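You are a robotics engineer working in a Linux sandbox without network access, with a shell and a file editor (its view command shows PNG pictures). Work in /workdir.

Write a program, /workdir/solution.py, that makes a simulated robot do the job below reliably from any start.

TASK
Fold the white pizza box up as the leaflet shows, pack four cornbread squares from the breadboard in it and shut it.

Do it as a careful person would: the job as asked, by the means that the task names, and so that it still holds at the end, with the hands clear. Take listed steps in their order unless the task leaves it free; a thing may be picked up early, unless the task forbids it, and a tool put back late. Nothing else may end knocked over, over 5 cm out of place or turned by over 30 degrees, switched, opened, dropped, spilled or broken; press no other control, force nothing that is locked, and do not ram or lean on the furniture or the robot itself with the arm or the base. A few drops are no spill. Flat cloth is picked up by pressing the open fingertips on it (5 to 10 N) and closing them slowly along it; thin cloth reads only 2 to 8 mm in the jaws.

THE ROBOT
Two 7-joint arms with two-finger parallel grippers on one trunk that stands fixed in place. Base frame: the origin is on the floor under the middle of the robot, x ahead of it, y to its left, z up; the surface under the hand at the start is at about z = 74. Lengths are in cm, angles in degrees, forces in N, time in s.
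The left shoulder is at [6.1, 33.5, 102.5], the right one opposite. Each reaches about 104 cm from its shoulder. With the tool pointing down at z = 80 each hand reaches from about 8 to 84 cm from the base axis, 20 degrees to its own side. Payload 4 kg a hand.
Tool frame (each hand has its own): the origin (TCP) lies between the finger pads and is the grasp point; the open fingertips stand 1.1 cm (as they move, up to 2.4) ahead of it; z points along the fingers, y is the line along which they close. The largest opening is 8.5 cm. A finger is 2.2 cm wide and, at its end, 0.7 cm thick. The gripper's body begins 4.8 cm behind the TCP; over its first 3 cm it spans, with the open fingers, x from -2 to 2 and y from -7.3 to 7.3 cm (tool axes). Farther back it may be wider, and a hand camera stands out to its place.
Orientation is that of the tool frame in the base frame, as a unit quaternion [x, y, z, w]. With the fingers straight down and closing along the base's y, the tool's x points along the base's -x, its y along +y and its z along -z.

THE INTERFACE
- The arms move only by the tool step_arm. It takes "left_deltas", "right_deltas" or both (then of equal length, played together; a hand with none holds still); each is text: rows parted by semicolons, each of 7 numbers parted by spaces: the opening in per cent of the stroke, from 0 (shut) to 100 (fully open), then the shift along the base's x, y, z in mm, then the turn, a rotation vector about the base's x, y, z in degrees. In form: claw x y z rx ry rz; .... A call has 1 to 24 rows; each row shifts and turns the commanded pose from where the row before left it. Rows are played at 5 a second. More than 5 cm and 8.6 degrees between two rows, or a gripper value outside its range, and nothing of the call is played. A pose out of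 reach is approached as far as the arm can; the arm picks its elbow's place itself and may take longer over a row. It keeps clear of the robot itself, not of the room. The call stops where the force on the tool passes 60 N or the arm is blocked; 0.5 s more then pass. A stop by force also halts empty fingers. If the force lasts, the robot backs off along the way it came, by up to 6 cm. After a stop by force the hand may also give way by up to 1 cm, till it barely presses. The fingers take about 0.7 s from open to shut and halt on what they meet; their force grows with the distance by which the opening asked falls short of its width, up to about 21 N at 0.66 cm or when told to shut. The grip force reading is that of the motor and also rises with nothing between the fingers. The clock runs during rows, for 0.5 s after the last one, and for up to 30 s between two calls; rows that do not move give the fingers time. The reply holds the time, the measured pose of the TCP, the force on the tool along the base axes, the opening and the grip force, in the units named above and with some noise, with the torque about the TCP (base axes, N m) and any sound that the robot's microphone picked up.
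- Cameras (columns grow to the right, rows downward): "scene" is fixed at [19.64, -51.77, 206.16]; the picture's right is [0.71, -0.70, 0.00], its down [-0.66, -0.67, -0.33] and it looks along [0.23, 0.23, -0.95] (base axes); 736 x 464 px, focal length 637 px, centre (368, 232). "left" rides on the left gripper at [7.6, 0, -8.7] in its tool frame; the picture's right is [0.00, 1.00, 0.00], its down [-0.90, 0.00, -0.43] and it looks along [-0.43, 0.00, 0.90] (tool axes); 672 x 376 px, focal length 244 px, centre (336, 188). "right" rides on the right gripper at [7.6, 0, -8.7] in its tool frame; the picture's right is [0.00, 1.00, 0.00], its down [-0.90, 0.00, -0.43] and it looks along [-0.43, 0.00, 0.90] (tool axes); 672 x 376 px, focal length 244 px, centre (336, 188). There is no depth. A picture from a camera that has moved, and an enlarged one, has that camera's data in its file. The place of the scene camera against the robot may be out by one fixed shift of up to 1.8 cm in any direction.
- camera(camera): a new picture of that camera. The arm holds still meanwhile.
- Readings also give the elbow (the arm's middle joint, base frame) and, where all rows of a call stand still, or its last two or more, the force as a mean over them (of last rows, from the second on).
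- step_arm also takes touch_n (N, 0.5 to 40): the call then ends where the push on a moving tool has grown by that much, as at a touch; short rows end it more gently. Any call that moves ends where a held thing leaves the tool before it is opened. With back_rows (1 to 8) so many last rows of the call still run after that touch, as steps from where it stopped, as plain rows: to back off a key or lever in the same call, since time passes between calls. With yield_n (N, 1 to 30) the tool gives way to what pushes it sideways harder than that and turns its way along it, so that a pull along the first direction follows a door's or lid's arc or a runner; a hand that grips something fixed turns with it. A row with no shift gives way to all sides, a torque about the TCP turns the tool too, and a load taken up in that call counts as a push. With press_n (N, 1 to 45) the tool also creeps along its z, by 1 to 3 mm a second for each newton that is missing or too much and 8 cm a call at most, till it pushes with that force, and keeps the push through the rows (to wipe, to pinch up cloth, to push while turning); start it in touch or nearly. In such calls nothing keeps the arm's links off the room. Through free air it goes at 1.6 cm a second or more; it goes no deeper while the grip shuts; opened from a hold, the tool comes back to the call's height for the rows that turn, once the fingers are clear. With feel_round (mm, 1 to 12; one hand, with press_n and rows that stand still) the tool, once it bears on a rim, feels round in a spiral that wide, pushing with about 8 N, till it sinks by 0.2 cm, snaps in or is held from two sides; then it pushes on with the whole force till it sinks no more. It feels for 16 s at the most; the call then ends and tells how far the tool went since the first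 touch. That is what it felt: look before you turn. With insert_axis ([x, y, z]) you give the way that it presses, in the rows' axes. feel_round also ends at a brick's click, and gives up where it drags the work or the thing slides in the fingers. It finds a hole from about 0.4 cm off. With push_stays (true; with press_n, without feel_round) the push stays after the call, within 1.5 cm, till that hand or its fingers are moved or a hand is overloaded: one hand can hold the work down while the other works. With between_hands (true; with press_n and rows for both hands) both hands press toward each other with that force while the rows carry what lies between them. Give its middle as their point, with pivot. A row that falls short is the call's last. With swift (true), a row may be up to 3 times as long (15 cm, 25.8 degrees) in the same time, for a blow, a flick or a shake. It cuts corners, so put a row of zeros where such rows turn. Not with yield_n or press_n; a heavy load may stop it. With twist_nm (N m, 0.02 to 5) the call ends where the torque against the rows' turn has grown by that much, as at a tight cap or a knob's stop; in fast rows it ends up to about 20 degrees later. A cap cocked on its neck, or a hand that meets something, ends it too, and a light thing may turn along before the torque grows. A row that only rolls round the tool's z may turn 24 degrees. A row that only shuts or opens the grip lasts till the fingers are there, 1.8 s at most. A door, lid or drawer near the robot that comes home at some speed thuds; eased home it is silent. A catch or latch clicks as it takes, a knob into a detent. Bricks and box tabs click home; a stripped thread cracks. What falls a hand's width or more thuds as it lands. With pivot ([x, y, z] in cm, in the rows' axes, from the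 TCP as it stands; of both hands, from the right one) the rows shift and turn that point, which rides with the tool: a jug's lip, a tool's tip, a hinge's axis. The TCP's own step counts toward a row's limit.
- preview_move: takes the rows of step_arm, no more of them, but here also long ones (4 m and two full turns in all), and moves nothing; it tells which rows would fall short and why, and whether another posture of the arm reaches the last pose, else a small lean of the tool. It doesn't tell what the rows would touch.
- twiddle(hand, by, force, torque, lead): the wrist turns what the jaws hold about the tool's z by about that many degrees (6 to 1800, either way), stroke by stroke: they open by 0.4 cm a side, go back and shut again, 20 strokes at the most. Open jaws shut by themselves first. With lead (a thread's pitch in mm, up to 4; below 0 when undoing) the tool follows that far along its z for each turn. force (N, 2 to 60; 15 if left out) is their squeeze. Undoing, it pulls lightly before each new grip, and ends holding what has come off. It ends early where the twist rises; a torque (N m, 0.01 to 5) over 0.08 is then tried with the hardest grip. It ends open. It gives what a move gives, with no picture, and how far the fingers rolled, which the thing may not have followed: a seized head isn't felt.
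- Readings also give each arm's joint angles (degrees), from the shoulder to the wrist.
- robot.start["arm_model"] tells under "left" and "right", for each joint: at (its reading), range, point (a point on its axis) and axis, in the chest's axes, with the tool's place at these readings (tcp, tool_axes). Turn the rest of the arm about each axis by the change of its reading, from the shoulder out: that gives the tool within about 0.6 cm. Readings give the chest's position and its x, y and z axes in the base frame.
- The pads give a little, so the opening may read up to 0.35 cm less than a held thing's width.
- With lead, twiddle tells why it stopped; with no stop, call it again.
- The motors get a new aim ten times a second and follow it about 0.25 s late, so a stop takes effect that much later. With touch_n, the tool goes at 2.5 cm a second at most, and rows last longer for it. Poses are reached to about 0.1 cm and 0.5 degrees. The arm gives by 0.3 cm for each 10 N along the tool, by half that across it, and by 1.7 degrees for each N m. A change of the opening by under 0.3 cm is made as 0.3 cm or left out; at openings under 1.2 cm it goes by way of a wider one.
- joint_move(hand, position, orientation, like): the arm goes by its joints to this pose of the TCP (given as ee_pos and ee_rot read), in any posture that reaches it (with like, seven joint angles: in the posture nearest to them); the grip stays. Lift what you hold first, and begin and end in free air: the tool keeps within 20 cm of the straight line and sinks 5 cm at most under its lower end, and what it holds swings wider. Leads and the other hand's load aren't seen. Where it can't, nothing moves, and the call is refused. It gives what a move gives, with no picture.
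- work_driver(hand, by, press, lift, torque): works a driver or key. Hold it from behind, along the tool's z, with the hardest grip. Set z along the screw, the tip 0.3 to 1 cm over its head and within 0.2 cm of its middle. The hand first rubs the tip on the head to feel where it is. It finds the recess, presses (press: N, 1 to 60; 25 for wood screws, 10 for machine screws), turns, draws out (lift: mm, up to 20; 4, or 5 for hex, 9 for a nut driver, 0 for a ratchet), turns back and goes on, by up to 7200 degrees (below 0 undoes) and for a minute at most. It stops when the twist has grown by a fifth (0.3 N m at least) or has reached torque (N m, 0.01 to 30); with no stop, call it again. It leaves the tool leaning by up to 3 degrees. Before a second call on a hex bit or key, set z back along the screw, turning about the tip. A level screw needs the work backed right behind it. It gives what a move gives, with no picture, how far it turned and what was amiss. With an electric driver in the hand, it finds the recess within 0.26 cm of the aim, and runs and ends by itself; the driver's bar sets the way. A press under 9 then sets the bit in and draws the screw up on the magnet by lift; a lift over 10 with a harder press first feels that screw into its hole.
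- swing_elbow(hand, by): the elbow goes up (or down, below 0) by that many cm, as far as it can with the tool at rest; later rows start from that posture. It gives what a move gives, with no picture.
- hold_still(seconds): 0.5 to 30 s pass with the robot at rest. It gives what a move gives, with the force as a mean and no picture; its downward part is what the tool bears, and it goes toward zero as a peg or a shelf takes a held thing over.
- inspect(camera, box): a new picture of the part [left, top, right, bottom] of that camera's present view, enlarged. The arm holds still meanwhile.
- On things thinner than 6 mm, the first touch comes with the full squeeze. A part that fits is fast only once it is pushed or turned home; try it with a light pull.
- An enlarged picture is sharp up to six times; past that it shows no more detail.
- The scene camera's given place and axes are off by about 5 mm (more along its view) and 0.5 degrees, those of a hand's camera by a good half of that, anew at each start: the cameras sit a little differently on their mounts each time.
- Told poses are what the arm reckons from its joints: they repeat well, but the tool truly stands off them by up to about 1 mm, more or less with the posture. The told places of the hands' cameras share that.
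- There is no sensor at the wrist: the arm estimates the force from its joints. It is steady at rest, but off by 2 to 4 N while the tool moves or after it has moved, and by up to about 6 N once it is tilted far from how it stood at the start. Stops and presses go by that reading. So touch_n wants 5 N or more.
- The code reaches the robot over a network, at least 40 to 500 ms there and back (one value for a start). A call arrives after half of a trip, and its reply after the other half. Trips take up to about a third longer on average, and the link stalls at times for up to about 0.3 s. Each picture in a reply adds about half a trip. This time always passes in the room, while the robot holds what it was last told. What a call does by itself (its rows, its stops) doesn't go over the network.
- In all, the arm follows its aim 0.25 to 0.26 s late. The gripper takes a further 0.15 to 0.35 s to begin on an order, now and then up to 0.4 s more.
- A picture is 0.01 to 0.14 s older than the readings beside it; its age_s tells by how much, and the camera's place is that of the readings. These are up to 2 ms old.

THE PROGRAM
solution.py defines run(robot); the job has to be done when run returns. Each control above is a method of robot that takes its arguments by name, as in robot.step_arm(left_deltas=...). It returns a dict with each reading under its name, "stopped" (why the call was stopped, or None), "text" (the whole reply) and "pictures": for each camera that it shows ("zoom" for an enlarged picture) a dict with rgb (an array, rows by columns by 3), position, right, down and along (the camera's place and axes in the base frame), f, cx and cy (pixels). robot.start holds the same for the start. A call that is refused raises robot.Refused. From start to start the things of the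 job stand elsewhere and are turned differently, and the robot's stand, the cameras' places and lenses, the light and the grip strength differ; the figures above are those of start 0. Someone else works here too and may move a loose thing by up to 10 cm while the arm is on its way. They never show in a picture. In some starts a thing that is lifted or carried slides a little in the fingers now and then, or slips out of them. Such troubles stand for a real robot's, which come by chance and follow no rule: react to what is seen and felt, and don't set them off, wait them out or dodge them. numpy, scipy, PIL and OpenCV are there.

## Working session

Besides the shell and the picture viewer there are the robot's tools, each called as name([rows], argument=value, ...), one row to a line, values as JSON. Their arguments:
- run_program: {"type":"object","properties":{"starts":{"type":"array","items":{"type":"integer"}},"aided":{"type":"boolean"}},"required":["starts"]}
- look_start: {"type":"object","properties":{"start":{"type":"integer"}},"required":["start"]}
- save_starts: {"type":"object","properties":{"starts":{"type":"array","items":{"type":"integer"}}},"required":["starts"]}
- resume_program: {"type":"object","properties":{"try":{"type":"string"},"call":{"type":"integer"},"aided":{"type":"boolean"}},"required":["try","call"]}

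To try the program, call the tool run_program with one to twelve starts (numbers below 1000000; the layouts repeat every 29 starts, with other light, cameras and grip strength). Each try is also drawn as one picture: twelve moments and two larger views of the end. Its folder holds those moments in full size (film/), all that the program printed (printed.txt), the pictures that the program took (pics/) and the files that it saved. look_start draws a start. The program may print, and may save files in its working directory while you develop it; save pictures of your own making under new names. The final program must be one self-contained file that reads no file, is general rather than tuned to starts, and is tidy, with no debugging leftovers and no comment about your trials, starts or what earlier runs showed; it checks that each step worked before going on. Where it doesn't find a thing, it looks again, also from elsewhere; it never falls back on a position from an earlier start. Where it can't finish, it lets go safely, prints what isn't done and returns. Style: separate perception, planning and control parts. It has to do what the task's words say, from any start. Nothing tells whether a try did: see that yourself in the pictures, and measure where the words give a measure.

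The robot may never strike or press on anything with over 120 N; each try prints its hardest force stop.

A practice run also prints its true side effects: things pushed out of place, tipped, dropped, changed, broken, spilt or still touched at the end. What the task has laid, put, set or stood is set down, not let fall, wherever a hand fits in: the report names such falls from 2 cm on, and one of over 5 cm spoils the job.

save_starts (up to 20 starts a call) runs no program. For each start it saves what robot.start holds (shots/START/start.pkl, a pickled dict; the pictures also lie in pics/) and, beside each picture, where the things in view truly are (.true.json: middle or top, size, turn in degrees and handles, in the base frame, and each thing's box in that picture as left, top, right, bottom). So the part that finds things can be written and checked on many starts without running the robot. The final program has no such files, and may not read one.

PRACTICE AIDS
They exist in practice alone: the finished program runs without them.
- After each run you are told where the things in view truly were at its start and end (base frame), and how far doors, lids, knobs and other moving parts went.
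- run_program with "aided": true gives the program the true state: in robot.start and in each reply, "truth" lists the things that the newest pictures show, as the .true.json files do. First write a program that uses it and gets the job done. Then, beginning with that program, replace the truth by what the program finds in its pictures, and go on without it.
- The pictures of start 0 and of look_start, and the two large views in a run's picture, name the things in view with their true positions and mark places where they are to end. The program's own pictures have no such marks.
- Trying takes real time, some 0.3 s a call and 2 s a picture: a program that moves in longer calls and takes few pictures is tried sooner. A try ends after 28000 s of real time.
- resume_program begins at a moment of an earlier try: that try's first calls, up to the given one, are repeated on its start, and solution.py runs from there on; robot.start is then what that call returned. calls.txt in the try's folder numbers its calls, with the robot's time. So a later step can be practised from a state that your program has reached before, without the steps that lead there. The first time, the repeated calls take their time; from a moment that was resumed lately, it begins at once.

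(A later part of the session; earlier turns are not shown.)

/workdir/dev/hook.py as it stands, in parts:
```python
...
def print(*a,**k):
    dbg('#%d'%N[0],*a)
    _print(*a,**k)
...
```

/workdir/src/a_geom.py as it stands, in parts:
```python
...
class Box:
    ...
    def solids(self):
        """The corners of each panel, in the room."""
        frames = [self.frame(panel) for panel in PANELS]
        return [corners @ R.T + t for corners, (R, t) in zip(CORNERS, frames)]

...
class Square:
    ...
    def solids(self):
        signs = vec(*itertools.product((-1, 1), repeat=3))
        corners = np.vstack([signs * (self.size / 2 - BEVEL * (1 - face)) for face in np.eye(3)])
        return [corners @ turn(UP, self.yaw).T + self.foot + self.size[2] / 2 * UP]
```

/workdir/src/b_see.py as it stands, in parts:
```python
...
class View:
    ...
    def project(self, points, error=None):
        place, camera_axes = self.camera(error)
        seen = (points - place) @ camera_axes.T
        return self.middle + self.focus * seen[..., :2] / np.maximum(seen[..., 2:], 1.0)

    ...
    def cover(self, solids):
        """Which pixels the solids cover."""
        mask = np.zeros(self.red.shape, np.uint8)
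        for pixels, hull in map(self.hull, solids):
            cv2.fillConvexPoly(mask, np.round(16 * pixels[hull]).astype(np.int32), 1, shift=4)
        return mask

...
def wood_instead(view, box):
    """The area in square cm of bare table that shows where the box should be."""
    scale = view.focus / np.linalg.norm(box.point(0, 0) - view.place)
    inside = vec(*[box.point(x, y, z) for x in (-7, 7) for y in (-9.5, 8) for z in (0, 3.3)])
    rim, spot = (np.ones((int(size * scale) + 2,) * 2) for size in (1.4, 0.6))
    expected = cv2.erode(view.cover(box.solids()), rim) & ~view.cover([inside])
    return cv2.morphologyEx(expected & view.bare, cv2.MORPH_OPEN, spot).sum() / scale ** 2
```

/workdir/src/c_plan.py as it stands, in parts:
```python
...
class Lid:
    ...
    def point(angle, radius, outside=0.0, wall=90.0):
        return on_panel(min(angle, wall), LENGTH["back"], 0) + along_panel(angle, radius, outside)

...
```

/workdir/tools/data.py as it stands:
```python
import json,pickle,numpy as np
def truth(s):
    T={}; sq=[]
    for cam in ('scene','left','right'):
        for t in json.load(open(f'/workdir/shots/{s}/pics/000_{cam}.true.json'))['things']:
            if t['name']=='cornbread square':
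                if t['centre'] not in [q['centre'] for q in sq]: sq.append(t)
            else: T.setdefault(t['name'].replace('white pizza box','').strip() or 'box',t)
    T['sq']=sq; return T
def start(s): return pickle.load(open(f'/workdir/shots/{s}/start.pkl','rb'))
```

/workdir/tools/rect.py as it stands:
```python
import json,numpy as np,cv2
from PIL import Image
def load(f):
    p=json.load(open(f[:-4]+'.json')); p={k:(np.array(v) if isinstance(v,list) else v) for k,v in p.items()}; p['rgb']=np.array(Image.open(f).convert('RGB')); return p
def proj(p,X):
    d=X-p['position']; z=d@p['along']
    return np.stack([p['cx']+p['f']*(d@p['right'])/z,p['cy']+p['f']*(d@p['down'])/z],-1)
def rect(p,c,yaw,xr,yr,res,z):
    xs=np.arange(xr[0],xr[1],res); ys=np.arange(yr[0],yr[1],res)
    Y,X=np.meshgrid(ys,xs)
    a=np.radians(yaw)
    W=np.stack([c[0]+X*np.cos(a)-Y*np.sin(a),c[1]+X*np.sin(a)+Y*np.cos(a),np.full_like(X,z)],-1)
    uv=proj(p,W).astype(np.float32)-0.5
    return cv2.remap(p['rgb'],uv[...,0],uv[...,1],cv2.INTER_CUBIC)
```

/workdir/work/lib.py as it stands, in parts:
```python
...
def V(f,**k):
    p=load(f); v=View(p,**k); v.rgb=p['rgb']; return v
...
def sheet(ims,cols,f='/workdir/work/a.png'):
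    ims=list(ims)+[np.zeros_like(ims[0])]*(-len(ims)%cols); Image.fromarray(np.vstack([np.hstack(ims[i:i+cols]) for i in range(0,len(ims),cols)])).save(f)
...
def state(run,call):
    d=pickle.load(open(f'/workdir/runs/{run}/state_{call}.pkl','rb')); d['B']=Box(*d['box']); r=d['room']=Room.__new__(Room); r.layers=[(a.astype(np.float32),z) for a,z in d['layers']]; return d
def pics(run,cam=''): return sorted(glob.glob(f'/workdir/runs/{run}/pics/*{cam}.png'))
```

```bash
cd /workdir && awk '/raise_lid/{f=1} f' runs/046_start3/log.txt | head -130 | sed -E 's/ (iw|lbe|lfe|llw|ls|rbe|rfe|rlw|rs|wt|fw)=-?[0-9]+//g' | cut -c1-260; cat work/lib.py
```

```text
#290 t=678 raise_lid/travel R e(0,0,0) F(1,1,2) w4.25 | (47.9 -19.9 177) lf=50
#291 t=682 hold_front/travel L e(0,0,0) F(-1,0,-2) w2.61 R e(0,0,0) F(1,1,2) w4.25 | (47.9 -19.9 177) lf=50
#292 pic scene hold_front/confirm
   wood 0.0
#293 pic left hold_front/confirm
   wood 0.0
#294 t=684 hold_front/lower L e(0,0,0.1) F(-1,-1,-2) w2.61 R e(0,0,0) F(1,1,2) w4.25 | (47.9 -19.9 177) lf=50
#295 t=685 raise_lid/hold_front L e(0,-0.1,0.1) F(0,0,-2) w1.21 R e(0,0,0) F(1,1,2) w4.25 | (47.9 -20.1 178) lf=50
#296 t=688 <module>/raise_lid L e(0,-0.1,0.1) F(0,0,-2) w1.21 R e(0,0,0) F(0,1,2) w0.31 | (48.0 -20.1 177) lf=68
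#297 t=689 raise_lid/pinch L e(0,-0.1,0.1) F(0,0,-2) w1.21 R e(0,0,0) F(0,2,2) w0.31 | (48.0 -20.1 177) lf=68
#298 t=694 <module>/raise_lid L e(0,-0.1,0.1) F(0,1,-2) w1.21 | (48.2 -20.5 178) l=57 lf=36
#299 t=697 <module>/raise_lid L e(0,0,0.1) F(0,0,-3) w1.29 | (48.2 -20.8 177) l=79 lf=26
#300 t=702 <module>/raise_lid L e(0,0,0.1) F(0,0,-3) w1.29 | (48.2 -20.8 177) l=79 lf=26
#301 t=705 <module>/raise_lid L e(0,0,0) F(2,-2,-3) w1.13 | (48.4 -20.5 177) l=47 lf=47 stopped in row 11 (left hand): the held thing left the tool; the commanded pose is now the measured one
#302 t=706 <module>/raise_lid L e(0,0,0) F(0,-1,-2) w1.13 | (48.4 -20.4 177) l=47 lf=48
#303 t=707 <module>/raise_lid L e(0,0,0) F(1,-1,-1) w1.13 R e(0,0,0) F(2,3,1) w0.27 | (48.4 -20.3 177) l=36 lf=54
#304 t=708 <module>/raise_lid L e(0,0,0) F(0,0,-1) w1.13 R e(0,0,0) F(1,2,1) w3.00 | (48.4 -20.2 177) l=37 lf=51
#305 t=709 <module>/raise_lid L e(0,0,0) F(1,0,-1) w1.13 | (48.4 -20.2 177) l=37 lf=51
#306 t=711 raise_lid/free_front L e(-0.1,0,0) F(0,-1,-3) w2.61 | (48.4 -20.2 177) l=37 lf=51
#307 t=712 raise_lid/free_front L e(0,0.1,0) F(-1,-1,-4) w2.61 | (48.4 -20.2 177) l=37 lf=51
#308 t=715 rest/travel  | (48.4 -20.2 177) bw=11 l=37 lf=51
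#309 t=717 view_from/travel  | (48.4 -20.2 177) bw=11 l=37 lf=51
#310 pic right find_box/view_from
#311 t=720 view_from/travel  | (48.4 -20.2 177) l=37 lf=51
#312 pic right find_box/view_from
   share 0.77
#312 SEEN t=720 (48.3 -20.8 176) bw=29 l=13 lf=77
     TRUE (48.4 -20.2 177) l=37 lf=51
#313 t=725 rest/travel  | (48.4 -20.2 177) bw=11 l=37 lf=51
#314 t=728 view_from/travel L e(0,0,0) F(1,-1,0) w0.00 | (48.4 -20.2 177) l=37 lf=51
#315 pic left find_packed/view_from
   squares [] true [(78.0, 23.6, 76.5, 80), (76.2, 15.8, 76.5, 75), (85.2, 13.8, 76.5, 81), (87.0, 21.7, 76.5, 77)]
#316 t=732 view_from/travel L e(0,0,0) F(0,-1,-2) w0.00 | (48.4 -20.2 177) bw=11 l=37 lf=51
#317 pic left find_loose/view_from
   squares [(76.2, 15.7, 75.0, 76), (77.9, 23.5, 75.0, 79), (85.1, 13.6, 75.0, 79), (86.9, 21.4, 75.0, 76)] true [(78.0, 23.6, 76.5, 80), (76.2, 15.8, 76.5, 75), (85.2, 13.8, 76.5, 81), (87.0, 21.7, 76.5, 77)]
#318 t=734 transfer/travel L e(0,0,0) F(1,-1,-2) w6.12 | (48.4 -20.2 177) bw=11 l=37 lf=51
#319 pic left pack/transfer
   squares [(86.9, 21.5, 75.0, 76)] true [(78.0, 23.6, 76.5, 80), (76.2, 15.8, 76.5, 75), (85.2, 13.8, 76.5, 81), (87.0, 21.7, 76.5, 77)]
#320 pic scene transfer/confirm
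   wood 0.0
#321 t=736 transfer/travel L e(0,0,0) F(0,-1,-2) w6.12 | (48.4 -20.2 177) bw=11 l=37 lf=51
#322 t=738 pack/transfer L e(0,0,-0.1) F(0,-2,-1) w6.12 | (48.4 -20.2 177) bw=11 l=37 lf=51
#323 t=739 pack/transfer L e(0,0,-0.1) F(0,-2,-1) w4.91 | (48.4 -20.2 177) bw=11 l=37 lf=51
#324 t=742 pack/transfer L e(0,-0.1,0) F(1,0,0) w4.45 | (48.4 -20.2 177) bw=11 l=37 lf=51
#325 t=743 pack/transfer L e(0,0,0) F(0,-1,-4) w4.45 | (48.4 -20.2 177) bw=11 l=37 lf=51
#326 t=748 transfer/travel L e(0.1,-0.1,-0.1) F(0,-1,-1) w4.45 | (48.4 -20.2 177) bw=11 lf=51
#327 t=751 transfer/travel L e(0,0,0) F(0,-1,0) w4.45 | (48.4 -20.2 177) bw=11 lf=51
#328 t=753 pack/transfer L e(0,0,0.1) F(0,-2,0) w4.45 | (48.4 -20.2 177) bw=11 lf=51
#329 t=754 pack/transfer L e(0,0,0.1) F(1,-2,1) w5.19 | (48.4 -20.2 177) bw=11 lf=51
#330 t=756 pack/transfer L e(-0.1,0,0.1) F(0,-2,-1) w5.19 | (48.4 -20.2 177) bw=11 lf=51
#331 t=759 view_from/travel L e(0,0,0) F(2,-2,-1) w0.00 | (48.4 -20.2 177) l=37 lf=51
#332 pic left find_packed/view_from
   squares [(51.2, -24.7, 75.0, 1)] true [(51.4, -24.6, 75.8, 176), (76.2, 15.8, 76.5, 75), (85.2, 13.8, 76.5, 81), (78.0, 23.6, 76.5, 80)]
#333 t=763 view_from/travel L e(0,0,0) F(0,-1,-1) w0.00 | (48.4 -20.2 177) bw=11 l=37 lf=51
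#334 pic left find_loose/view_from
   squares [(76.2, 15.7, 75.0, 75), (77.9, 23.4, 75.0, 79), (85.1, 13.6, 75.0, 80)] true [(51.4, -24.6, 75.8, 176), (76.2, 15.8, 76.5, 75), (85.2, 13.8, 76.5, 81), (78.0, 23.6, 76.5, 80)]
#335 t=766 transfer/travel L e(0,0,0) F(1,-2,-2) w6.12 | (48.4 -20.2 177) bw=11 l=37 lf=51
#336 pic left pack/transfer
   squares [(85.2, 13.6, 75.0, 81)] true [(51.4, -24.6, 75.8, 176), (76.2, 15.8, 76.5, 75), (85.2, 13.8, 76.5, 81), (78.0, 23.6, 76.5, 80)]
#337 pic scene transfer/confirm
   wood 0.0
#338 t=767 transfer/travel L e(0,0,0) F(1,-1,-1) w6.12 | (48.4 -20.2 177) bw=11 l=37 lf=51
#339 t=769 pack/transfer L e(0,-0.1,0) F(1,0,-1) w6.12 | (48.4 -20.2 177) bw=11 l=37 lf=51
#340 t=770 pack/transfer L e(0,-0.1,0) F(1,0,-2) w4.91 | (48.4 -20.2 177) bw=11 l=37 lf=51
#341 t=772 pack/transfer L e(0,-0.1,0) F(1,-1,-1) w4.45 | (48.4 -20.2 177) bw=11 l=37 lf=51
#342 t=774 pack/transfer L e(0.1,-0.1,0) F(1,-2,-3) w4.45 | (48.4 -20.2 177) bw=11 l=37 lf=51
#343 t=779 transfer/travel L e(0.1,0,0) F(1,-2,-1) w4.45 | (48.4 -20.2 177) bw=11 lf=51
#344 t=782 transfer/travel L e(0,0,0) F(1,-2,0) w4.45 | (48.4 -20.2 177) bw=11 lf=51
#345 t=783 pack/transfer L e(0.1,-0.1,0) F(0,-2,1) w4.45 | (48.4 -20.2 177) bw=11 lf=51
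#346 t=785 pack/transfer L e(0.1,-0.1,0) F(0,-2,1) w5.19 | (48.4 -20.2 177) bw=11 lf=51
#347 t=786 pack/transfer L e(0.1,0,0) F(-1,-1,-1) w5.19 | (48.4 -20.2 177) bw=11 lf=51
#348 t=790 view_from/travel L e(0,0,0) F(1,-2,-1) w0.00 | (48.4 -20.2 177) l=37 lf=51
#349 pic left find_packed/view_from
   squares [(51.1, -24.5, 75.0, 176)] true [(51.4, -24.6, 75.8, 176), (44.7, -24.2, 75.8, 176), (78.0, 23.6, 76.5, 80), (76.2, 15.8, 76.5, 75)]
#350 t=794 view_from/travel L e(0,0,0) F(0,-1,0) w0.00 | (48.4 -20.2 177) bw=11 l=37 lf=51
#351 pic left find_loose/view_from
   squares [(76.2, 15.7, 75.0, 74), (77.9, 23.4, 75.0, 80)] true [(51.4, -24.6, 75.8, 176), (44.7, -24.2, 75.8, 176), (78.0, 23.6, 76.5, 80), (76.2, 15.8, 76.5, 75)]
#352 t=796 transfer/travel L e(0,0,0) F(1,0,0) w6.08 | (48.4 -20.2 177) bw=11 l=37 lf=51
#353 pic left pack/transfer
   squares [(76.1, 15.6, 75.0, 72), (77.9, 23.4, 75.0, 79)] true [(51.4, -24.6, 75.8, 176), (78.0, 23.6, 76.5, 80), (76.2, 15.8, 76.5, 75)]
#354 pic scene transfer/confirm
   wood 0.0
#355 t=798 transfer/travel L e(0,0,0) F(1,-1,-2) w6.08 | (48.4 -20.2 177) bw=11 l=37 lf=51
#356 t=800 pack/transfer L e(0,0.1,0) F(1,0,0) w6.08 | (48.4 -20.2 177) bw=11 l=37 lf=51
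#357 t=801 pack/transfer L e(0,0.1,0) F(1,-1,0) w4.88 | (48.4 -20.2 177) bw=11 l=37 lf=51
#358 t=803 pack/transfer L e(0,0.1,0) F(0,-1,1) w4.49 | (48.4 -20.2 177) bw=11 l=37 lf=51
#359 t=805 pack/transfer L e(0,0.1,0) F(0,-1,-1) w4.49 | (48.4 -20.2 177) bw=11 l=37 lf=51
#360 t=810 transfer/travel L e(0,0.1,-0.1) F(0,-2,-2) w4.49 | (48.4 -20.2 177) bw=11 lf=51
#361 t=812 transfer/travel L e(0,0,0) F(2,-2,-1) w4.49 | (48.4 -20.2 177) bw=11 lf=51
#362 t=814 pack/transfer L e(0.1,-0.1,0.4) F(1,-2,5) w4.52 | (48.4 -20.2 177) bw=11 lf=51
#363 t=816 pack/transfer L e(-0.1,0,0.1) F(0,-1,1) w5.19 | (48.4 -20.2 177) bw=11 lf=51
#364 t=817 pack/transfer L e(0,0,0) F(0,-1,-1) w5.19 | (48.4 -20.2 177) bw=11 lf=51
#365 t=821 view_from/travel L e(0,0,0) F(0,-2,0) w0.00 | (48.4 -20.2 177) l=37 lf=51
#366 pic left find_packed/view_from
   squares [(44.1, -25.1, 75.0, 178), (51.1, -24.6, 75.0, 178)] true [(51.4, -24.7, 75.8, 176), (44.7, -24.2, 75.8, 176), (44.7, -24.1, 78.8, 176), (76.2, 15.8, 76.5, 75)]
#367 t=825 view_from/travel L e(0,0,0) F(1,-2,-1) w0.00 | (48.4 -20.2 177) bw=11 l=37 lf=51
#368 pic left find_loose/view_from
   squares [(76.2, 15.7, 75.0, 74)] true [(51.4, -24.7, 75.8, 176), (44.7, -24.2, 75.8, 176), (44.7, -24.1, 78.8, 176), (76.2, 15.8, 76.5, 75)]
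#369 t=827 transfer/travel L e(0,0,0) F(2,-1,-1) w6.08 | (48.4 -20.2 177) bw=11 l=37 lf=51
#370 pic left pack/transfer
   squares [(76.1, 15.6, 75.0, 75)] true [(51.4, -24.7, 75.8, 176), (44.7, -24.2, 75.8, 176), (44.7, -24.1, 78.8, 176), (76.2, 15.8, 76.5, 75)]
#371 pic scene transfer/confirm
   wood 0.0
#372 t=828 transfer/travel L e(0,0,0) F(0,-1,0) w6.08 | (48.4 -20.2 177) bw=11 l=37 lf=51
#373 t=830 pack/transfer L e(0,0.1,0.1) F(0,0,-1) w6.08 | (48.4 -20.2 177) bw=11 l=37 lf=51
#374 t=831 pack/transfer L e(0,0.1,0) F(0,0,-1) w4.88 | (48.4 -20.2 177) bw=11 l=37 lf=51
#375 t=833 pack/transfer L e(0,0,0.1) F(0,0,0) w4.49 | (48.4 -20.2 177) bw=11 l=37 lf=51
#376 t=834 pack/transfer L e(0,0.1,0.1) F(2,-2,-2) w4.49 | (48.4 -20.2 177) bw=11 l=37 lf=51
#377 t=840 transfer/travel L e(0.1,0.2,0) F(1,-1,0) w4.49 | (48.4 -20.2 177) bw=11 lf=51
#378 t=841 transfer/travel L e(0,0,0) F(1,-2,-1) w4.49 | (48.4 -20.2 177) bw=11 lf=51
#379 t=843 pack/transfer L e(0,0.1,0) F(1,-2,0) w4.49 | (48.4 -20.2 177) bw=11 lf=51
#380 t=844 pack/transfer L e(0,0.1,0) F(1,-2,0) w5.23 | (48.4 -20.2 177) bw=11 lf=51
#381 t=846 pack/transfer L e(0,0.1,0) F(0,-2,0) w5.23 | (48.4 -20.2 177) bw=11 lf=51
#382 t=850 view_from/travel L e(0,0,0) F(1,-1,-1) w0.00 | (48.4 -20.2 177) l=37 lf=51
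#383 pic left find_packed/view_from
   squares [(44.1, -25.1, 75.0, 178), (51.1, -24.6, 75.0, 178), (51.5, -18.3, 75.0, 176)] true [(51.4, -24.7, 75.8, 176), (44.7, -24.2, 75.8, 176), (44.7, -24.1, 78.8, 176), (51.9, -18.0, 75.8, 176)]
#384 t=853 rest/travel  | (48.4 -20.2 177) bw=11 l=37 lf=51
#385 t=855 view_from/travel  | (48.4 -20.2 177) bw=11 l=37 lf=51
#386 pic right find_box/view_from
#387 t=858 view_from/travel  | (48.4 -20.2 177) l=37 lf=51
#388 pic right find_box/view_from
   share 0.73
#388 SEEN t=858 (48.2 -21.2 176) bw=27 l=21 lf=77
     TRUE (48.4 -20.2 177) bw=11 l=37 lf=51
#389 t=862 rest/travel  | (48.4 -20.2 177) bw=11 l=37 lf=51
#390 t=866 view_from/travel L e(0,0,0) F(0,-1,-1) w0.00 | (48.4 -20.2 177) l=37 lf=51
#391 pic left find_packed/view_from
   squares [(44.1, -25.1, 75.0, 178), (51.1, -24.6, 75.0, 177), (51.6, -18.3, 75.0, 176)] true [(51.4, -24.7, 75.8, 176), (44.7, -24.2, 75.8, 176), (44.7, -24.1, 78.8, 176), (51.9, -18.0, 75.8, 176)]
#392 t=869 view_from/travel L e(0,0,0) F(1,-2,-1) w0.00 | (48.4 -20.2 177) bw=11 l=37 lf=51
#393 pic left find_loose/view_from
import sys,time,glob; sys.path.insert(0,'/workdir/tools')
from data import *
from rect import load
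from PIL import Image
for _f in ('a_geom','b_see','c_plan'): exec(compile(open(f'/workdir/src/{_f}.py').read(),f'/workdir/src/{_f}.py','exec'))
def overlay(v,solids,fe,k=2):
    im=cv2.resize(v.rgb,None,fx=k,fy=k,interpolation=cv2.INTER_CUBIC); bl,n=v.outline(solids); px=v.project(blend(solids,bl)); f,g=fe(v,px,n,2.5)
    for p,q,ok,nn in zip(px,f,g,n):
        d=(q-p)@nn; c=(0,0,255) if ok and abs(d)<1.3 else (255,0,0) if ok else (0,0,0)
        cv2.circle(im,tuple(np.round((p+0.5)*k-0.5).astype(int).tolist()),1,c,-1)
        if ok: cv2.line(im,tuple(np.round((p+.5)*k-.5).astype(int).tolist()),tuple(np.round((p+.5+4*d*nn)*k-.5).astype(int).tolist()),(0,160,0),1)
    return im
def V(f,**k):
    p=load(f); v=View(p,**k); v.rgb=p['rgb']; return v
def fine_truth(s):
    T=truth(s); b=Box(*T['box']['centre'][:2],T['box']['yaw']); A=[];W=[]
    loc={'box':(0,0),'right side':(11.125,0),'left side':(-11.125,0),'back wall':(0,11.6),'front wall':(0,-11.62),'wall top':(0,-14.4),'lid':(0,22.72),'lid flap':(0,33.45)}
    for k,l in loc.items():
        if k in T: A.append(l); W.append(T[k]['centre'][:2])
    r=least_squares(lambda p:np.ravel([Box(*p).point(*l)[:2]-w for l,w in zip(A,W)]),[*b.centre[:2],b.yaw]); return Box(*r.x)
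def true_squares(s): return [Square(*q['centre'][:2],75,q['yaw']) for q in truth(s)['sq']]
def true_room(s):
    import os,pickle
    f=f'/workdir/work/room{s}.pkl'
    if not os.path.exists(f):
        tb=fine_truth(s); vs=[V(f'/workdir/shots/{s}/pics/000_{c}.png',opening=w) for c,w in (('right',8.5),('left',8.5),('scene',None))]
        for v,sp in zip(vs,(1,1,4)):
            v.error=fit_outline([v],lambda e:(tb.solids(),e),np.zeros(6),MOUNT_ERROR*sp,View.card_edges,(14,9,5,3))[0]
        pickle.dump(Room(vs,tb,true_squares(s)).layers,open(f,'wb'))
    r=Room.__new__(Room); r.layers=pickle.load(open(f,'rb')); return r
def draw_room(r,boxes,k=1):
    im=np.full((*MAP_SHAPE,3),235,np.uint8)
    for i,c in ((0,(90,90,90)),(2,(150,100,60)),(1,(250,160,0))): im[r.layers[i][0]<=0]=c
    im[int(NEAREST_X/MAP_CELL)]=(200,200,255)
    im=cv2.resize(im,None,fx=k,fy=k,interpolation=cv2.INTER_NEAREST)
    for b,c in boxes:
        m=cv2.resize(flat_cover(b.solids()),None,fx=k,fy=k,interpolation=cv2.INTER_NEAREST); cv2.drawContours(im,cv2.findContours(m,cv2.RETR_EXTERNAL,cv2.CHAIN_APPROX_NONE)[0],-1,c,1)
    return im[::-1,::-1][20*k:200*k,30*k:].copy()
def sheet(ims,cols,f='/workdir/work/a.png'):
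    ims=list(ims)+[np.zeros_like(ims[0])]*(-len(ims)%cols); Image.fromarray(np.vstack([np.hstack(ims[i:i+cols]) for i in range(0,len(ims),cols)])).save(f)
import pickle
def state(run,call):
    d=pickle.load(open(f'/workdir/runs/{run}/state_{call}.pkl','rb')); d['B']=Box(*d['box']); r=d['room']=Room.__new__(Room); r.layers=[(a.astype(np.float32),z) for a,z in d['layers']]; return d
def pics(run,cam=''): return sorted(glob.glob(f'/workdir/runs/{run}/pics/*{cam}.png'))
```

```bash
cd /workdir; grep -n -i -E "def |lid" dev/j3.py | head -80
```

```text
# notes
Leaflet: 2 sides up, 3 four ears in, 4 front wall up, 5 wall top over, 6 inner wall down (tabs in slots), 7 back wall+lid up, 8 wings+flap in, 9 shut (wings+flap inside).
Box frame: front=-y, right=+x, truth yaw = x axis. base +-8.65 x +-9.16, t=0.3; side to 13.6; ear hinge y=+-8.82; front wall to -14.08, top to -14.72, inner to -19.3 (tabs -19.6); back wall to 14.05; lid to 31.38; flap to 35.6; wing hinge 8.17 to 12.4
Gripper (Robotiq 2F85, tool frame, shut): pads z -1.5..2.3(2.4), x+-1.1, y+-0.7; finger backs to z=1.7,y+-1.25,x+-0.75; linkage (y+-2.9,z-2.2)->(y+-6.2,z-6.5), x+-1.7; body r 3.7 from z=-10; camera cube x 6.5..9.8,z -11.6..-8.4; block x -5.3..-3,z -12.2..-8.4; vision module x 4..9,y+-5,z-16..-13
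step_arm gives no pictures. truth limited to ~16 things. dev: ./mk dev/lib0.py dev/eN.py -> solution.py ; tools/mont.py out cols scale files
1:def both(a,left,right,**o):
5:def pack(a,B,h='left'):
17:def lid_pose(c,T):
19:        O=vec(0.25,3.8); ss=np.linspace(4,9,101); s=ss[np.argmin([abs(np.linalg.norm(lid_point(90,T-90,s,0.15)-O)-W) for s in ss])]
20:        I=lid_point(90,T-90,s,0.15); lean=azimuth(vec(O[0]-I[0],I[1]-O[1]))
22:        b=min(T,90); s=np.interp(T,[40,70,100,146],[16,14.5,11,6.15]); I=lid_point(b,T-b,s,0.15); lean=np.interp(T,[40,90,146],[60,50,42])
24:def flap_pose(B,u,z,lean=10):
26:def flap_point(T,f,r):
27:    return lid_point(90,T-90,17.33)+r*vec(*cos_sin(T+f))+0.15*vec(*cos_sin(T+f-90))
28:def edge_at(pose,x=0,y=0): return pose[0]+pose[1]@vec(x,y,tip_length(pose[2]))
29:def shut(a,B):
30:    h='right'; c=back_crease(B); pinch_front(a,B); P=lid_pose(c,30)
32:    print('gap',hand_gap(lid_pose(c,148),a.aim['left']),hand_gap(lid_pose(c,165),flap_pose(B,-17,6.2)),wrist_roll('left',flap_pose(B,-17,6.2)))
34:        a.move(h,[lid_pose(c,t) for t in np.linspace(lo,hi,int((hi-lo)/2.5)+2)[1:]]); log(a,'lid %d'%hi,h)
38:    L=[shifted(flap_pose(B,*flap_point(T,f,3.0)),g*c.out) for T,f,g in zip(Ts,fs,give)]; Rr=[shifted(lid_pose(c,T),-g*c.out) for T,g in zip(Ts,give)]
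45:    off=a.aim[h][0]-lid_pose(c,162)[0]; l0=a.aim['left']; z0=flap_point(162,105,3.0)[1]; us=np.linspace(0,1,7)[1:]
46:    both(a,[raised(l0,(6.0-z0)*min(1,1.5*u)) for u in us],[shifted(lid_pose(c,162+9*u),off) for u in us]); log(a,'in','left','right')
47:    l0=a.aim['left']; both(a,[shifted(l0,-c.out*2.5*u+UP*0.5*u) for u in us],[shifted(lid_pose(c,171),off*(1-u)) for u in us]); log(a,'let go','right')
49:    both(a,[raised(S,-4.2*u) for u in us],[lid_pose(c,171+7*u) for u in us]); log(a,'down','left','right')
```

View /workdir/runs/046_start3/film.png

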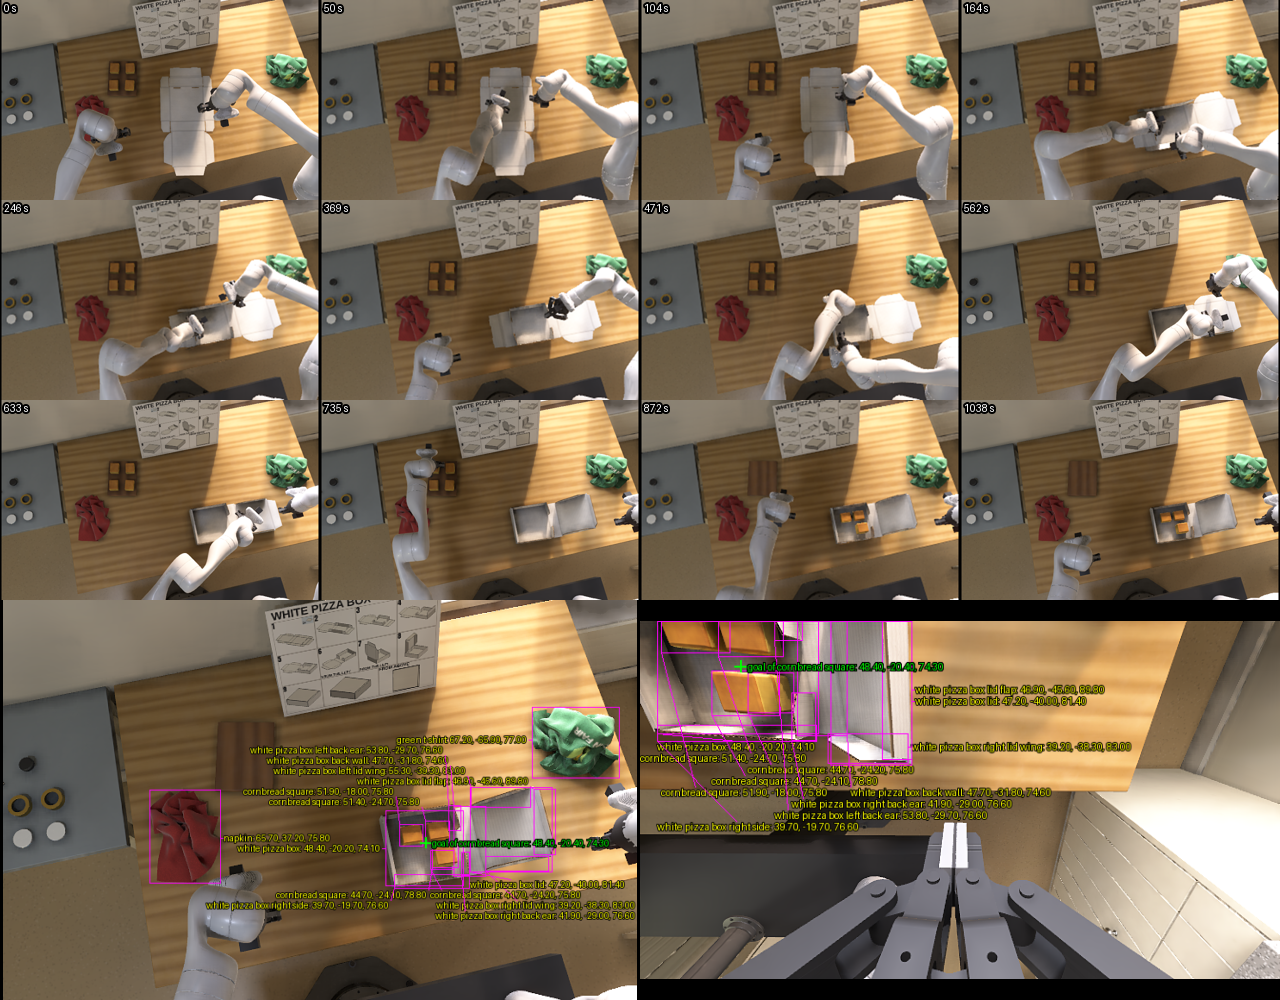

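```bash
cd /workdir && grep -n -A22 -E "def (stand_lid|pinch_front)" dev/j2.py | cut -c1-260; cat dev/j3.py | sed -n 15,60p | cut -c1-260; grep -n -E "lid|pinch" runs/040_start*/printed.txt | cut -c1-250 | tail -20
```

```text
42:def pinch_front(a,B):
43-    a.travel('left',front_pinch(B,2.4,4)); a.move('left',[front_pinch(B,2.4)],step=1.5); a.grip('left',0.3); log(a,'front held','left')
44-def free_front(a,B):
45-    a.grip('left',2.4); a.move('left',[front_pinch(B,2.4,7)],step=1.5,loose=True)
46:def stand_lid(a,B,top=105,flap=51,hand='right'):
47-    c=back_crease(B,2)
48-    def G(T,fl,r=2.2,w=0):
49-        b=min(T*0.9,89); return c.tips(*(lid_point(b,T-b,17.33)+r*vec(*cos_sin(T+fl))),90-T-fl,w)
50-    a.travel(hand,G(0,flap+8,6.5,4.2)); a.move(hand,[G(0,flap+8,2.4,4.2)],step=1.5); a.move(hand,[G(0,flap+8,2.4,w) for w in (3,2,1,0,0)]); log(a,'flap gripped',hand)
51-    F=lambda t: np.interp(t,[0,20,top],[flap+8,flap,flap-20])
52-    print('gap',hand_gap(G(top,F(top)),a.aim['left']))
53-    for ts in np.array_split(np.linspace(0,top,30),2): a.move(hand,[G(t,F(t),2.4) for t in ts]); log(a,'lid %d'%ts[-1],hand)
54-    a.call('hold_still',seconds=5); log(a,'held',hand)
55-    a.move(hand,[G(t,f,2.4) for t,f in zip(np.linspace(top,44,14),np.linspace(F(top),flap,14))]); a.grip(hand,3); log(a,'opened',hand)
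56-    a.move(hand,[G(44,flap,7,3)],step=1.5,loose=True); log(a,'free')
    print([(np.round(B.R.T@(t['centre']-B.centre),1).tolist(),t['yaw']) for t in TR['sq']])
W=7.5
def lid_pose(c,T):
    if T>=146:
        O=vec(0.25,3.8); ss=np.linspace(4,9,101); s=ss[np.argmin([abs(np.linalg.norm(lid_point(90,T-90,s,0.15)-O)-W) for s in ss])]
        I=lid_point(90,T-90,s,0.15); lean=azimuth(vec(O[0]-I[0],I[1]-O[1]))
    else:
        b=min(T,90); s=np.interp(T,[40,70,100,146],[16,14.5,11,6.15]); I=lid_point(b,T-b,s,0.15); lean=np.interp(T,[40,90,146],[60,50,42])
    return c.tips(*I,lean,W,inward=W/2+np.interp(T,[100,140],[0.6,0]))
def flap_pose(B,u,z,lean=10):
    out=-B.R@EY; return tips_at(B.point(0,BASE_Y+u,z),leaning(out,out,lean),x=-1.1)
def flap_point(T,f,r):
    return lid_point(90,T-90,17.33)+r*vec(*cos_sin(T+f))+0.15*vec(*cos_sin(T+f-90))
def edge_at(pose,x=0,y=0): return pose[0]+pose[1]@vec(x,y,tip_length(pose[2]))
def shut(a,B):
    h='right'; c=back_crease(B); pinch_front(a,B); P=lid_pose(c,30)
    a.travel(h,shifted(P,c.out*4),95); a.move(h,[P],step=1.5); settle(a,h); log(a,'behind',h)
    print('gap',hand_gap(lid_pose(c,148),a.aim['left']),hand_gap(lid_pose(c,165),flap_pose(B,-17,6.2)),wrist_roll('left',flap_pose(B,-17,6.2)))
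    for lo,hi in ((30,90),(90,125),(125,149)):
        a.move(h,[lid_pose(c,t) for t in np.linspace(lo,hi,int((hi-lo)/2.5)+2)[1:]]); log(a,'lid %d'%hi,h)
    free_front(a,B); log(a,'freed',h)
    S=flap_pose(B,*flap_point(149,30,3.0)); a.travel('left',shifted(S,UP*2-c.out*2),92); a.move('left',[S],step=1); settle(a,'left'); a.call('camera',camera='left'); log(a,'over flap',h)
    us=np.linspace(0,1,17)[1:]; Ts=149+13*us; fs=40+65*us; give=0.6*np.clip((fs-51)/54,0,1)
    L=[shifted(flap_pose(B,*flap_point(T,f,3.0)),g*c.out) for T,f,g in zip(Ts,fs,give)]; Rr=[shifted(lid_pose(c,T),-g*c.out) for T,g in zip(Ts,give)]
    for k in (0,8): both(a,L[k:k+8],Rr[k:k+8]); log(a,'tuck','left','right')
    want=0.15-flap_point(162,107,3.0)[0]
    for _ in range(3):
        pr=a.pose(h); D=(edge_at(pr,y=pr[2]/2*np.sign(pr[1][:,1]@c.out))-edge_at(a.pose('left'),x=-1.1))@c.out; print('   span %.2f want %.2f'%(D,want))
        if D<want+0.15: break
        d=min(D-want,0.7); both(a,[shifted(a.aim['left'],0.9*d*c.out)],[shifted(a.aim[h],-0.5*d*c.out)]); log(a,'more','left','right')
    off=a.aim[h][0]-lid_pose(c,162)[0]; l0=a.aim['left']; z0=flap_point(162,105,3.0)[1]; us=np.linspace(0,1,7)[1:]
    both(a,[raised(l0,(6.0-z0)*min(1,1.5*u)) for u in us],[shifted(lid_pose(c,162+9*u),off) for u in us]); log(a,'in','left','right')
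    l0=a.aim['left']; both(a,[shifted(l0,-c.out*2.5*u+UP*0.5*u) for u in us],[shifted(lid_pose(c,171),off*(1-u)) for u in us]); log(a,'let go','right')
    S=flap_pose(B,-15.3,9.5); a.move('left',[raised(a.aim['left'],3.5),S],step=1.5)
    both(a,[raised(S,-4.2*u) for u in us],[lid_pose(c,171+7*u) for u in us]); log(a,'down','left','right')
    a.move('left',[raised(S,-4.9)],step=0.25); a.call('hold_still',seconds=5); log(a,'home','left','right')
    a.move(h,[shifted(a.aim[h],UP*1.5+c.out*1.0),shifted(a.aim[h],UP*7+c.out*2)],step=1,loose=True); a.move('left',[S],step=0.7); log(a,'off')
    a.rest('left'); a.rest('right'); watch(a,B,(-11,11)); log(a,'end'); a.call('hold_still',seconds=30); log(a,'later')
38:#76 lid 50 t=565 r e=[-0.1, -0.0, -0.0] F=[0, -1, -3] w=0.28 | (47.9 -20.0 74.3 180.0 t1) llw=93.3 l=16.0 lf=42.4 rlw=94.9
39:#77 lid 105 t=569 r e=[-0.1, -0.0, 0.0] F=[-1, 0, -2] w=0.28 | (47.9 -19.9 74.2 180.0 t0) llw=93.3 l=13.6 lf=32.2 rlw=94.9
```

```bash
cd /workdir && cat > work/t11.py <<'EOF'
from lib import *
import sys
d=state('046_start1',272); B=d['B']
f=pics('046_start1','scene'); print(f[-8:])
v=V(f[-6],error=d['errors']['scene'])
print(wood_instead(v,B))
im=v.rgb.copy(); cov=v.cover(B.solids()); 
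o=im.copy(); o[(cov>0)&v.bare]=(255,0,0); cv2.drawContours(o,cv2.findContours(cov,cv2.RETR_EXTERNAL,cv2.CHAIN_APPROX_NONE)[0],-1,(0,0,255),1)
c=v.project(B.point(0,10)).astype(int); 
crop=lambda a:cv2.resize(a[max(0,c[1]-100):c[1]+100,c[0]-140:c[0]+140],None,fx=2.2,fy=2.2,interpolation=cv2.INTER_CUBIC)
sheet([crop(im),crop(o)],2)
m=(cov>0)&v.bare
print(np.percentile(v.blue[m],[10,50,90]),np.percentile(v.green[m],[10,50,90]),np.percentile(v.red[m],[10,50,90]),v.wood_blue)
EOF
cd work && python3 t11.py
```

```text
['/workdir/runs/046_start1/pics/288_scene.png', '/workdir/runs/046_start1/pics/295_scene.png', '/workdir/runs/046_start1/pics/316_scene.png', '/workdir/runs/046_start1/pics/329_scene.png', '/workdir/runs/046_start1/pics/342_scene.png', '/workdir/runs/046_start1/pics/355_scene.png', '/workdir/runs/046_start1/pics/368_scene.png', '/workdir/runs/046_start1/pics/381_scene.png']
28.914270905323573
[0.426218   0.53513908 0.60242944] [0.72274771 0.77638403 0.81902889] [ 32.30547943  41.61984062 103.25034561] 0.5138446
```

View /workdir/work/a.png

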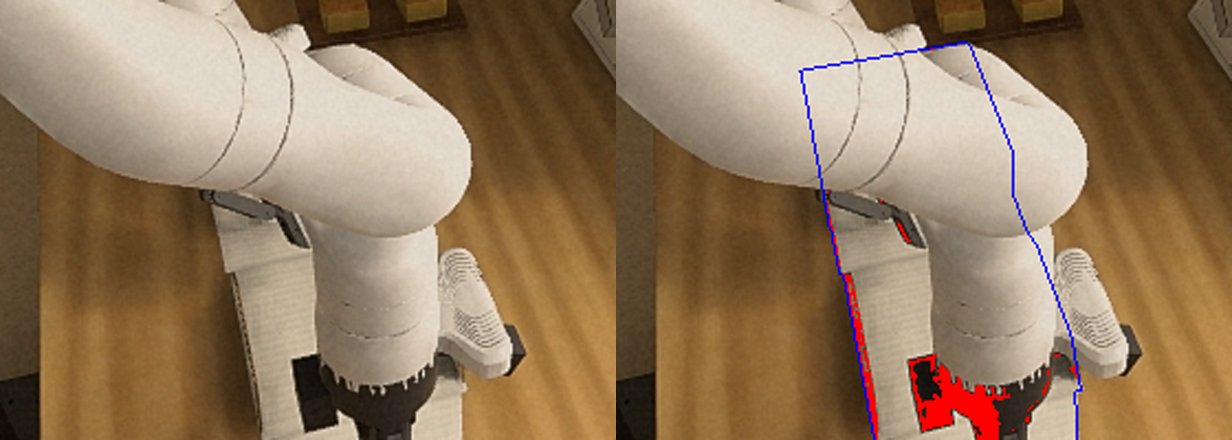

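```bash
cd /workdir && for r in 039 040 042 043; do echo == $r; cat runs/${r}_start*/printed.txt | grep -E "wt=|front held|freed|lid [0-9]|opened|free|home|end|later|tuck|in t|down" | cut -c1-230 | tail -22; done; sed -n 36,42p dev/j2.py
```

```text
== 039
#73 front held t=556 l e=[-0.0, -0.0, 0.0] F=[-2, -1, 0] w=0.96 | (47.8 -20.0 74.2 179.0 t0) rlw=84.3
#77 lid 50 t=566 r e=[-0.0, -0.1, 0.0] F=[0, 0, -3] w=0.32 | (47.7 -20.0 74.3 179.0 t1) llw=85.7 l=15.0 lf=42.7 rlw=84.3
#78 lid 105 t=569 r e=[-0.0, -0.1, 0.0] F=[-1, -1, -2] w=0.32 | (47.8 -20.0 74.2 180.0 t0) llw=85.7 l=13.8 lf=32.1 rlw=84.3
#81 opened t=579 r e=[0.0, -0.1, -0.0] F=[0, 2, -2] w=3.00 | (47.7 -20.0 74.2 180.0 t0) llw=85.7 l=1.8 lf=51.6 rlw=84.3
#82 free t=581 | (47.8 -20.0 74.2 180.0 t0) llw=85.7 l=1.7 lf=51.6
#88 end t=588 | (47.7 -19.9 74.1 180.0 t0) bw=38.7 llw=85.7 l=1.6 lf=51.6 rlw=84.3
== 040
#72 front held t=555 l e=[0.0, 0.1, 0.1] F=[-3, -2, -1] w=0.96 | (47.9 -20.0 74.2 179.0 t0) rlw=94.9
#76 lid 50 t=565 r e=[-0.1, -0.0, -0.0] F=[0, -1, -3] w=0.28 | (47.9 -20.0 74.3 180.0 t1) llw=93.3 l=16.0 lf=42.4 rlw=94.9
#77 lid 105 t=569 r e=[-0.1, -0.0, 0.0] F=[-1, 0, -2] w=0.28 | (47.9 -19.9 74.2 180.0 t0) llw=93.3 l=13.6 lf=32.2 rlw=94.9
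#80 opened t=579 r e=[-0.1, -0.0, -0.0] F=[1, 2, -2] w=3.00 | (47.9 -19.9 74.2 180.0 t0) llw=93.3 l=2.7 lf=50.8 rlw=94.9
#81 free t=580 | (47.9 -19.9 74.2 180.0 t0) llw=93.3 l=2.6 lf=50.8 rlw=94.9
#86 end t=588 | (47.9 -19.9 74.1 180.0 t0) bw=38.9 llw=93.3 l=2.5 lf=50.8 rlw=94.9
== 042
#8 down g=4.2/3.9 t=623 l e=[0.0, 0.1, -0.0] F=[0, 0, 1] w=4.48 | (47.9 -19.9 74.1 180.0 t0) bw=38.9 l=2.5 lf=50.8 rlw=94.9
#16 front held t=635 l e=[0.1, 0.0, 0.0] F=[-3, 0, -1] w=0.96 | (47.9 -19.9 74.2 180.0 t0) lf=50.8 rlw=94.9
#20 lid 90 t=646 r e=[0.0, -0.1, -0.0] F=[-1, 1, -3] w=7.56 | (48.0 -19.9 74.1 -180.0 t0) llw=93.3 l=8.1 lf=50.8 rlw=94.9
#21 lid 125 t=649 r e=[0.0, 0.0, -0.0] F=[-1, 0, 0] w=7.56 | (48.0 -19.8 74.1 -180.0 t0) bw=90.5 l=34.0 rlw=94.8
#22 lid 149 t=652 r e=[0.0, -0.1, 0.1] F=[1, -2, 0] w=7.60 | (48.0 -19.8 74.1 -180.0 t0) bw=90.5 l=55.2 rlw=100.0
#24 freed t=654 r e=[0.0, 0.0, 0.1] F=[1, 0, -1] w=7.60 | (48.0 -19.6 74.1 -180.0 t0) bw=90.5 llw=93.3 l=55.6 lf=50.8 rlw=94.9
#28 tuck t=663 l e=[0.0, 0.0, 0.1] F=[-1, 1, 0] w=0.00 r e=[0.1, -0.1, 0.0] F=[0, 0, -3] w=7.56 | (48.0 -19.8 74.1 -180.0 t0) bw=88.3 llw=93.3 l=67.5 lf=72.1 rlw=94.9
#29 tuck t=665 l e=[0.0, 0.1, 0.0] F=[0, 3, 0] w=0.00 r e=[0.1, -0.2, 0.0] F=[-1, -2, -3] w=7.60 | (48.0 -19.7 74.1 180.0 t0) bw=88.1 l=74.6 lf=115.7
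#30 in t=667 l e=[0.1, 0.4, -0.2] F=[0, 4, 0] w=0.00 r e=[0.1, -0.3, 0.2] F=[-2, -6, 0] w=7.72 | (48.1 -19.6 74.1 180.0 t0) bw=86.4 l=81.9 lf=111.5
== 043
#4 down 5.8 t=681 l e=[0.1, 0.0, 0.1] F=[-1, -1, 1] w=0.00 | (48.0 -19.7 74.1 180.0 t0) bw=87.3 llw=92.8 l=91.1 lf=88.3 rlw=94.2
#5 down 5.2 t=682 l e=[0.1, -0.0, 0.2] F=[-1, -2, 2] w=0.00 | (48.0 -19.7 74.1 180.0 t0) bw=87.5 llw=92.8 l=92.8 lf=86.9 rlw=94.2
#6 down 4.8 t=683 l e=[0.1, -0.1, 0.2] F=[-1, -1, 2] w=0.00 | (48.0 -19.7 74.1 180.0 t0) bw=87.6 llw=92.8 l=94.0 lf=85.8 rlw=94.2
#7 down 4.5 t=683 l e=[0.1, -0.1, 0.3] F=[-2, -1, 4] w=0.00 | (48.0 -19.6 74.1 180.0 t0) bw=87.6 llw=92.8 l=94.6 lf=85.2 rlw=94.2
#8 home t=689 l e=[0.1, -0.1, 0.3] F=[-2, -1, 4] w=0.00 | (48.0 -19.6 74.1 180.0 t0) bw=87.6 llw=92.8 l=94.6 lf=85.2 rlw=94.2
#13 end t=698 | (48.0 -19.5 74.1 -180.0 t0) bw=87.6 l=94.6 rlw=94.2
#14 later t=729 | (48.0 -19.5 74.1 -180.0 t0) bw=87.6 l=94.6 rlw=94.2
#15 later t=759 | (48.0 -19.5 74.1 -180.0 t0) bw=87.6 l=94.6 rlw=94.2
    o=lift_options(B,panel,L,places,far_x,top)[0]; print(np.round(o[1:3],1),o[5]); c,hold=o[3:5]
    a.rest('right'); press(a,'left',hold,27,8.5*c.out)
    two_stroke(a,'right',c,top,hold=hold_s); a.rest('right'); unpress(a,'left'); a.rest('left')
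def front_pinch(B,w,back=0.0,sx=1):
    side=sx*B.R@EX; R=leaning(-side,side,40)
    return tips_at(B.point(4.8*sx,-BASE_Y+0.32,4.2)-back*R[:,2],R,w)
def pinch_front(a,B):
```

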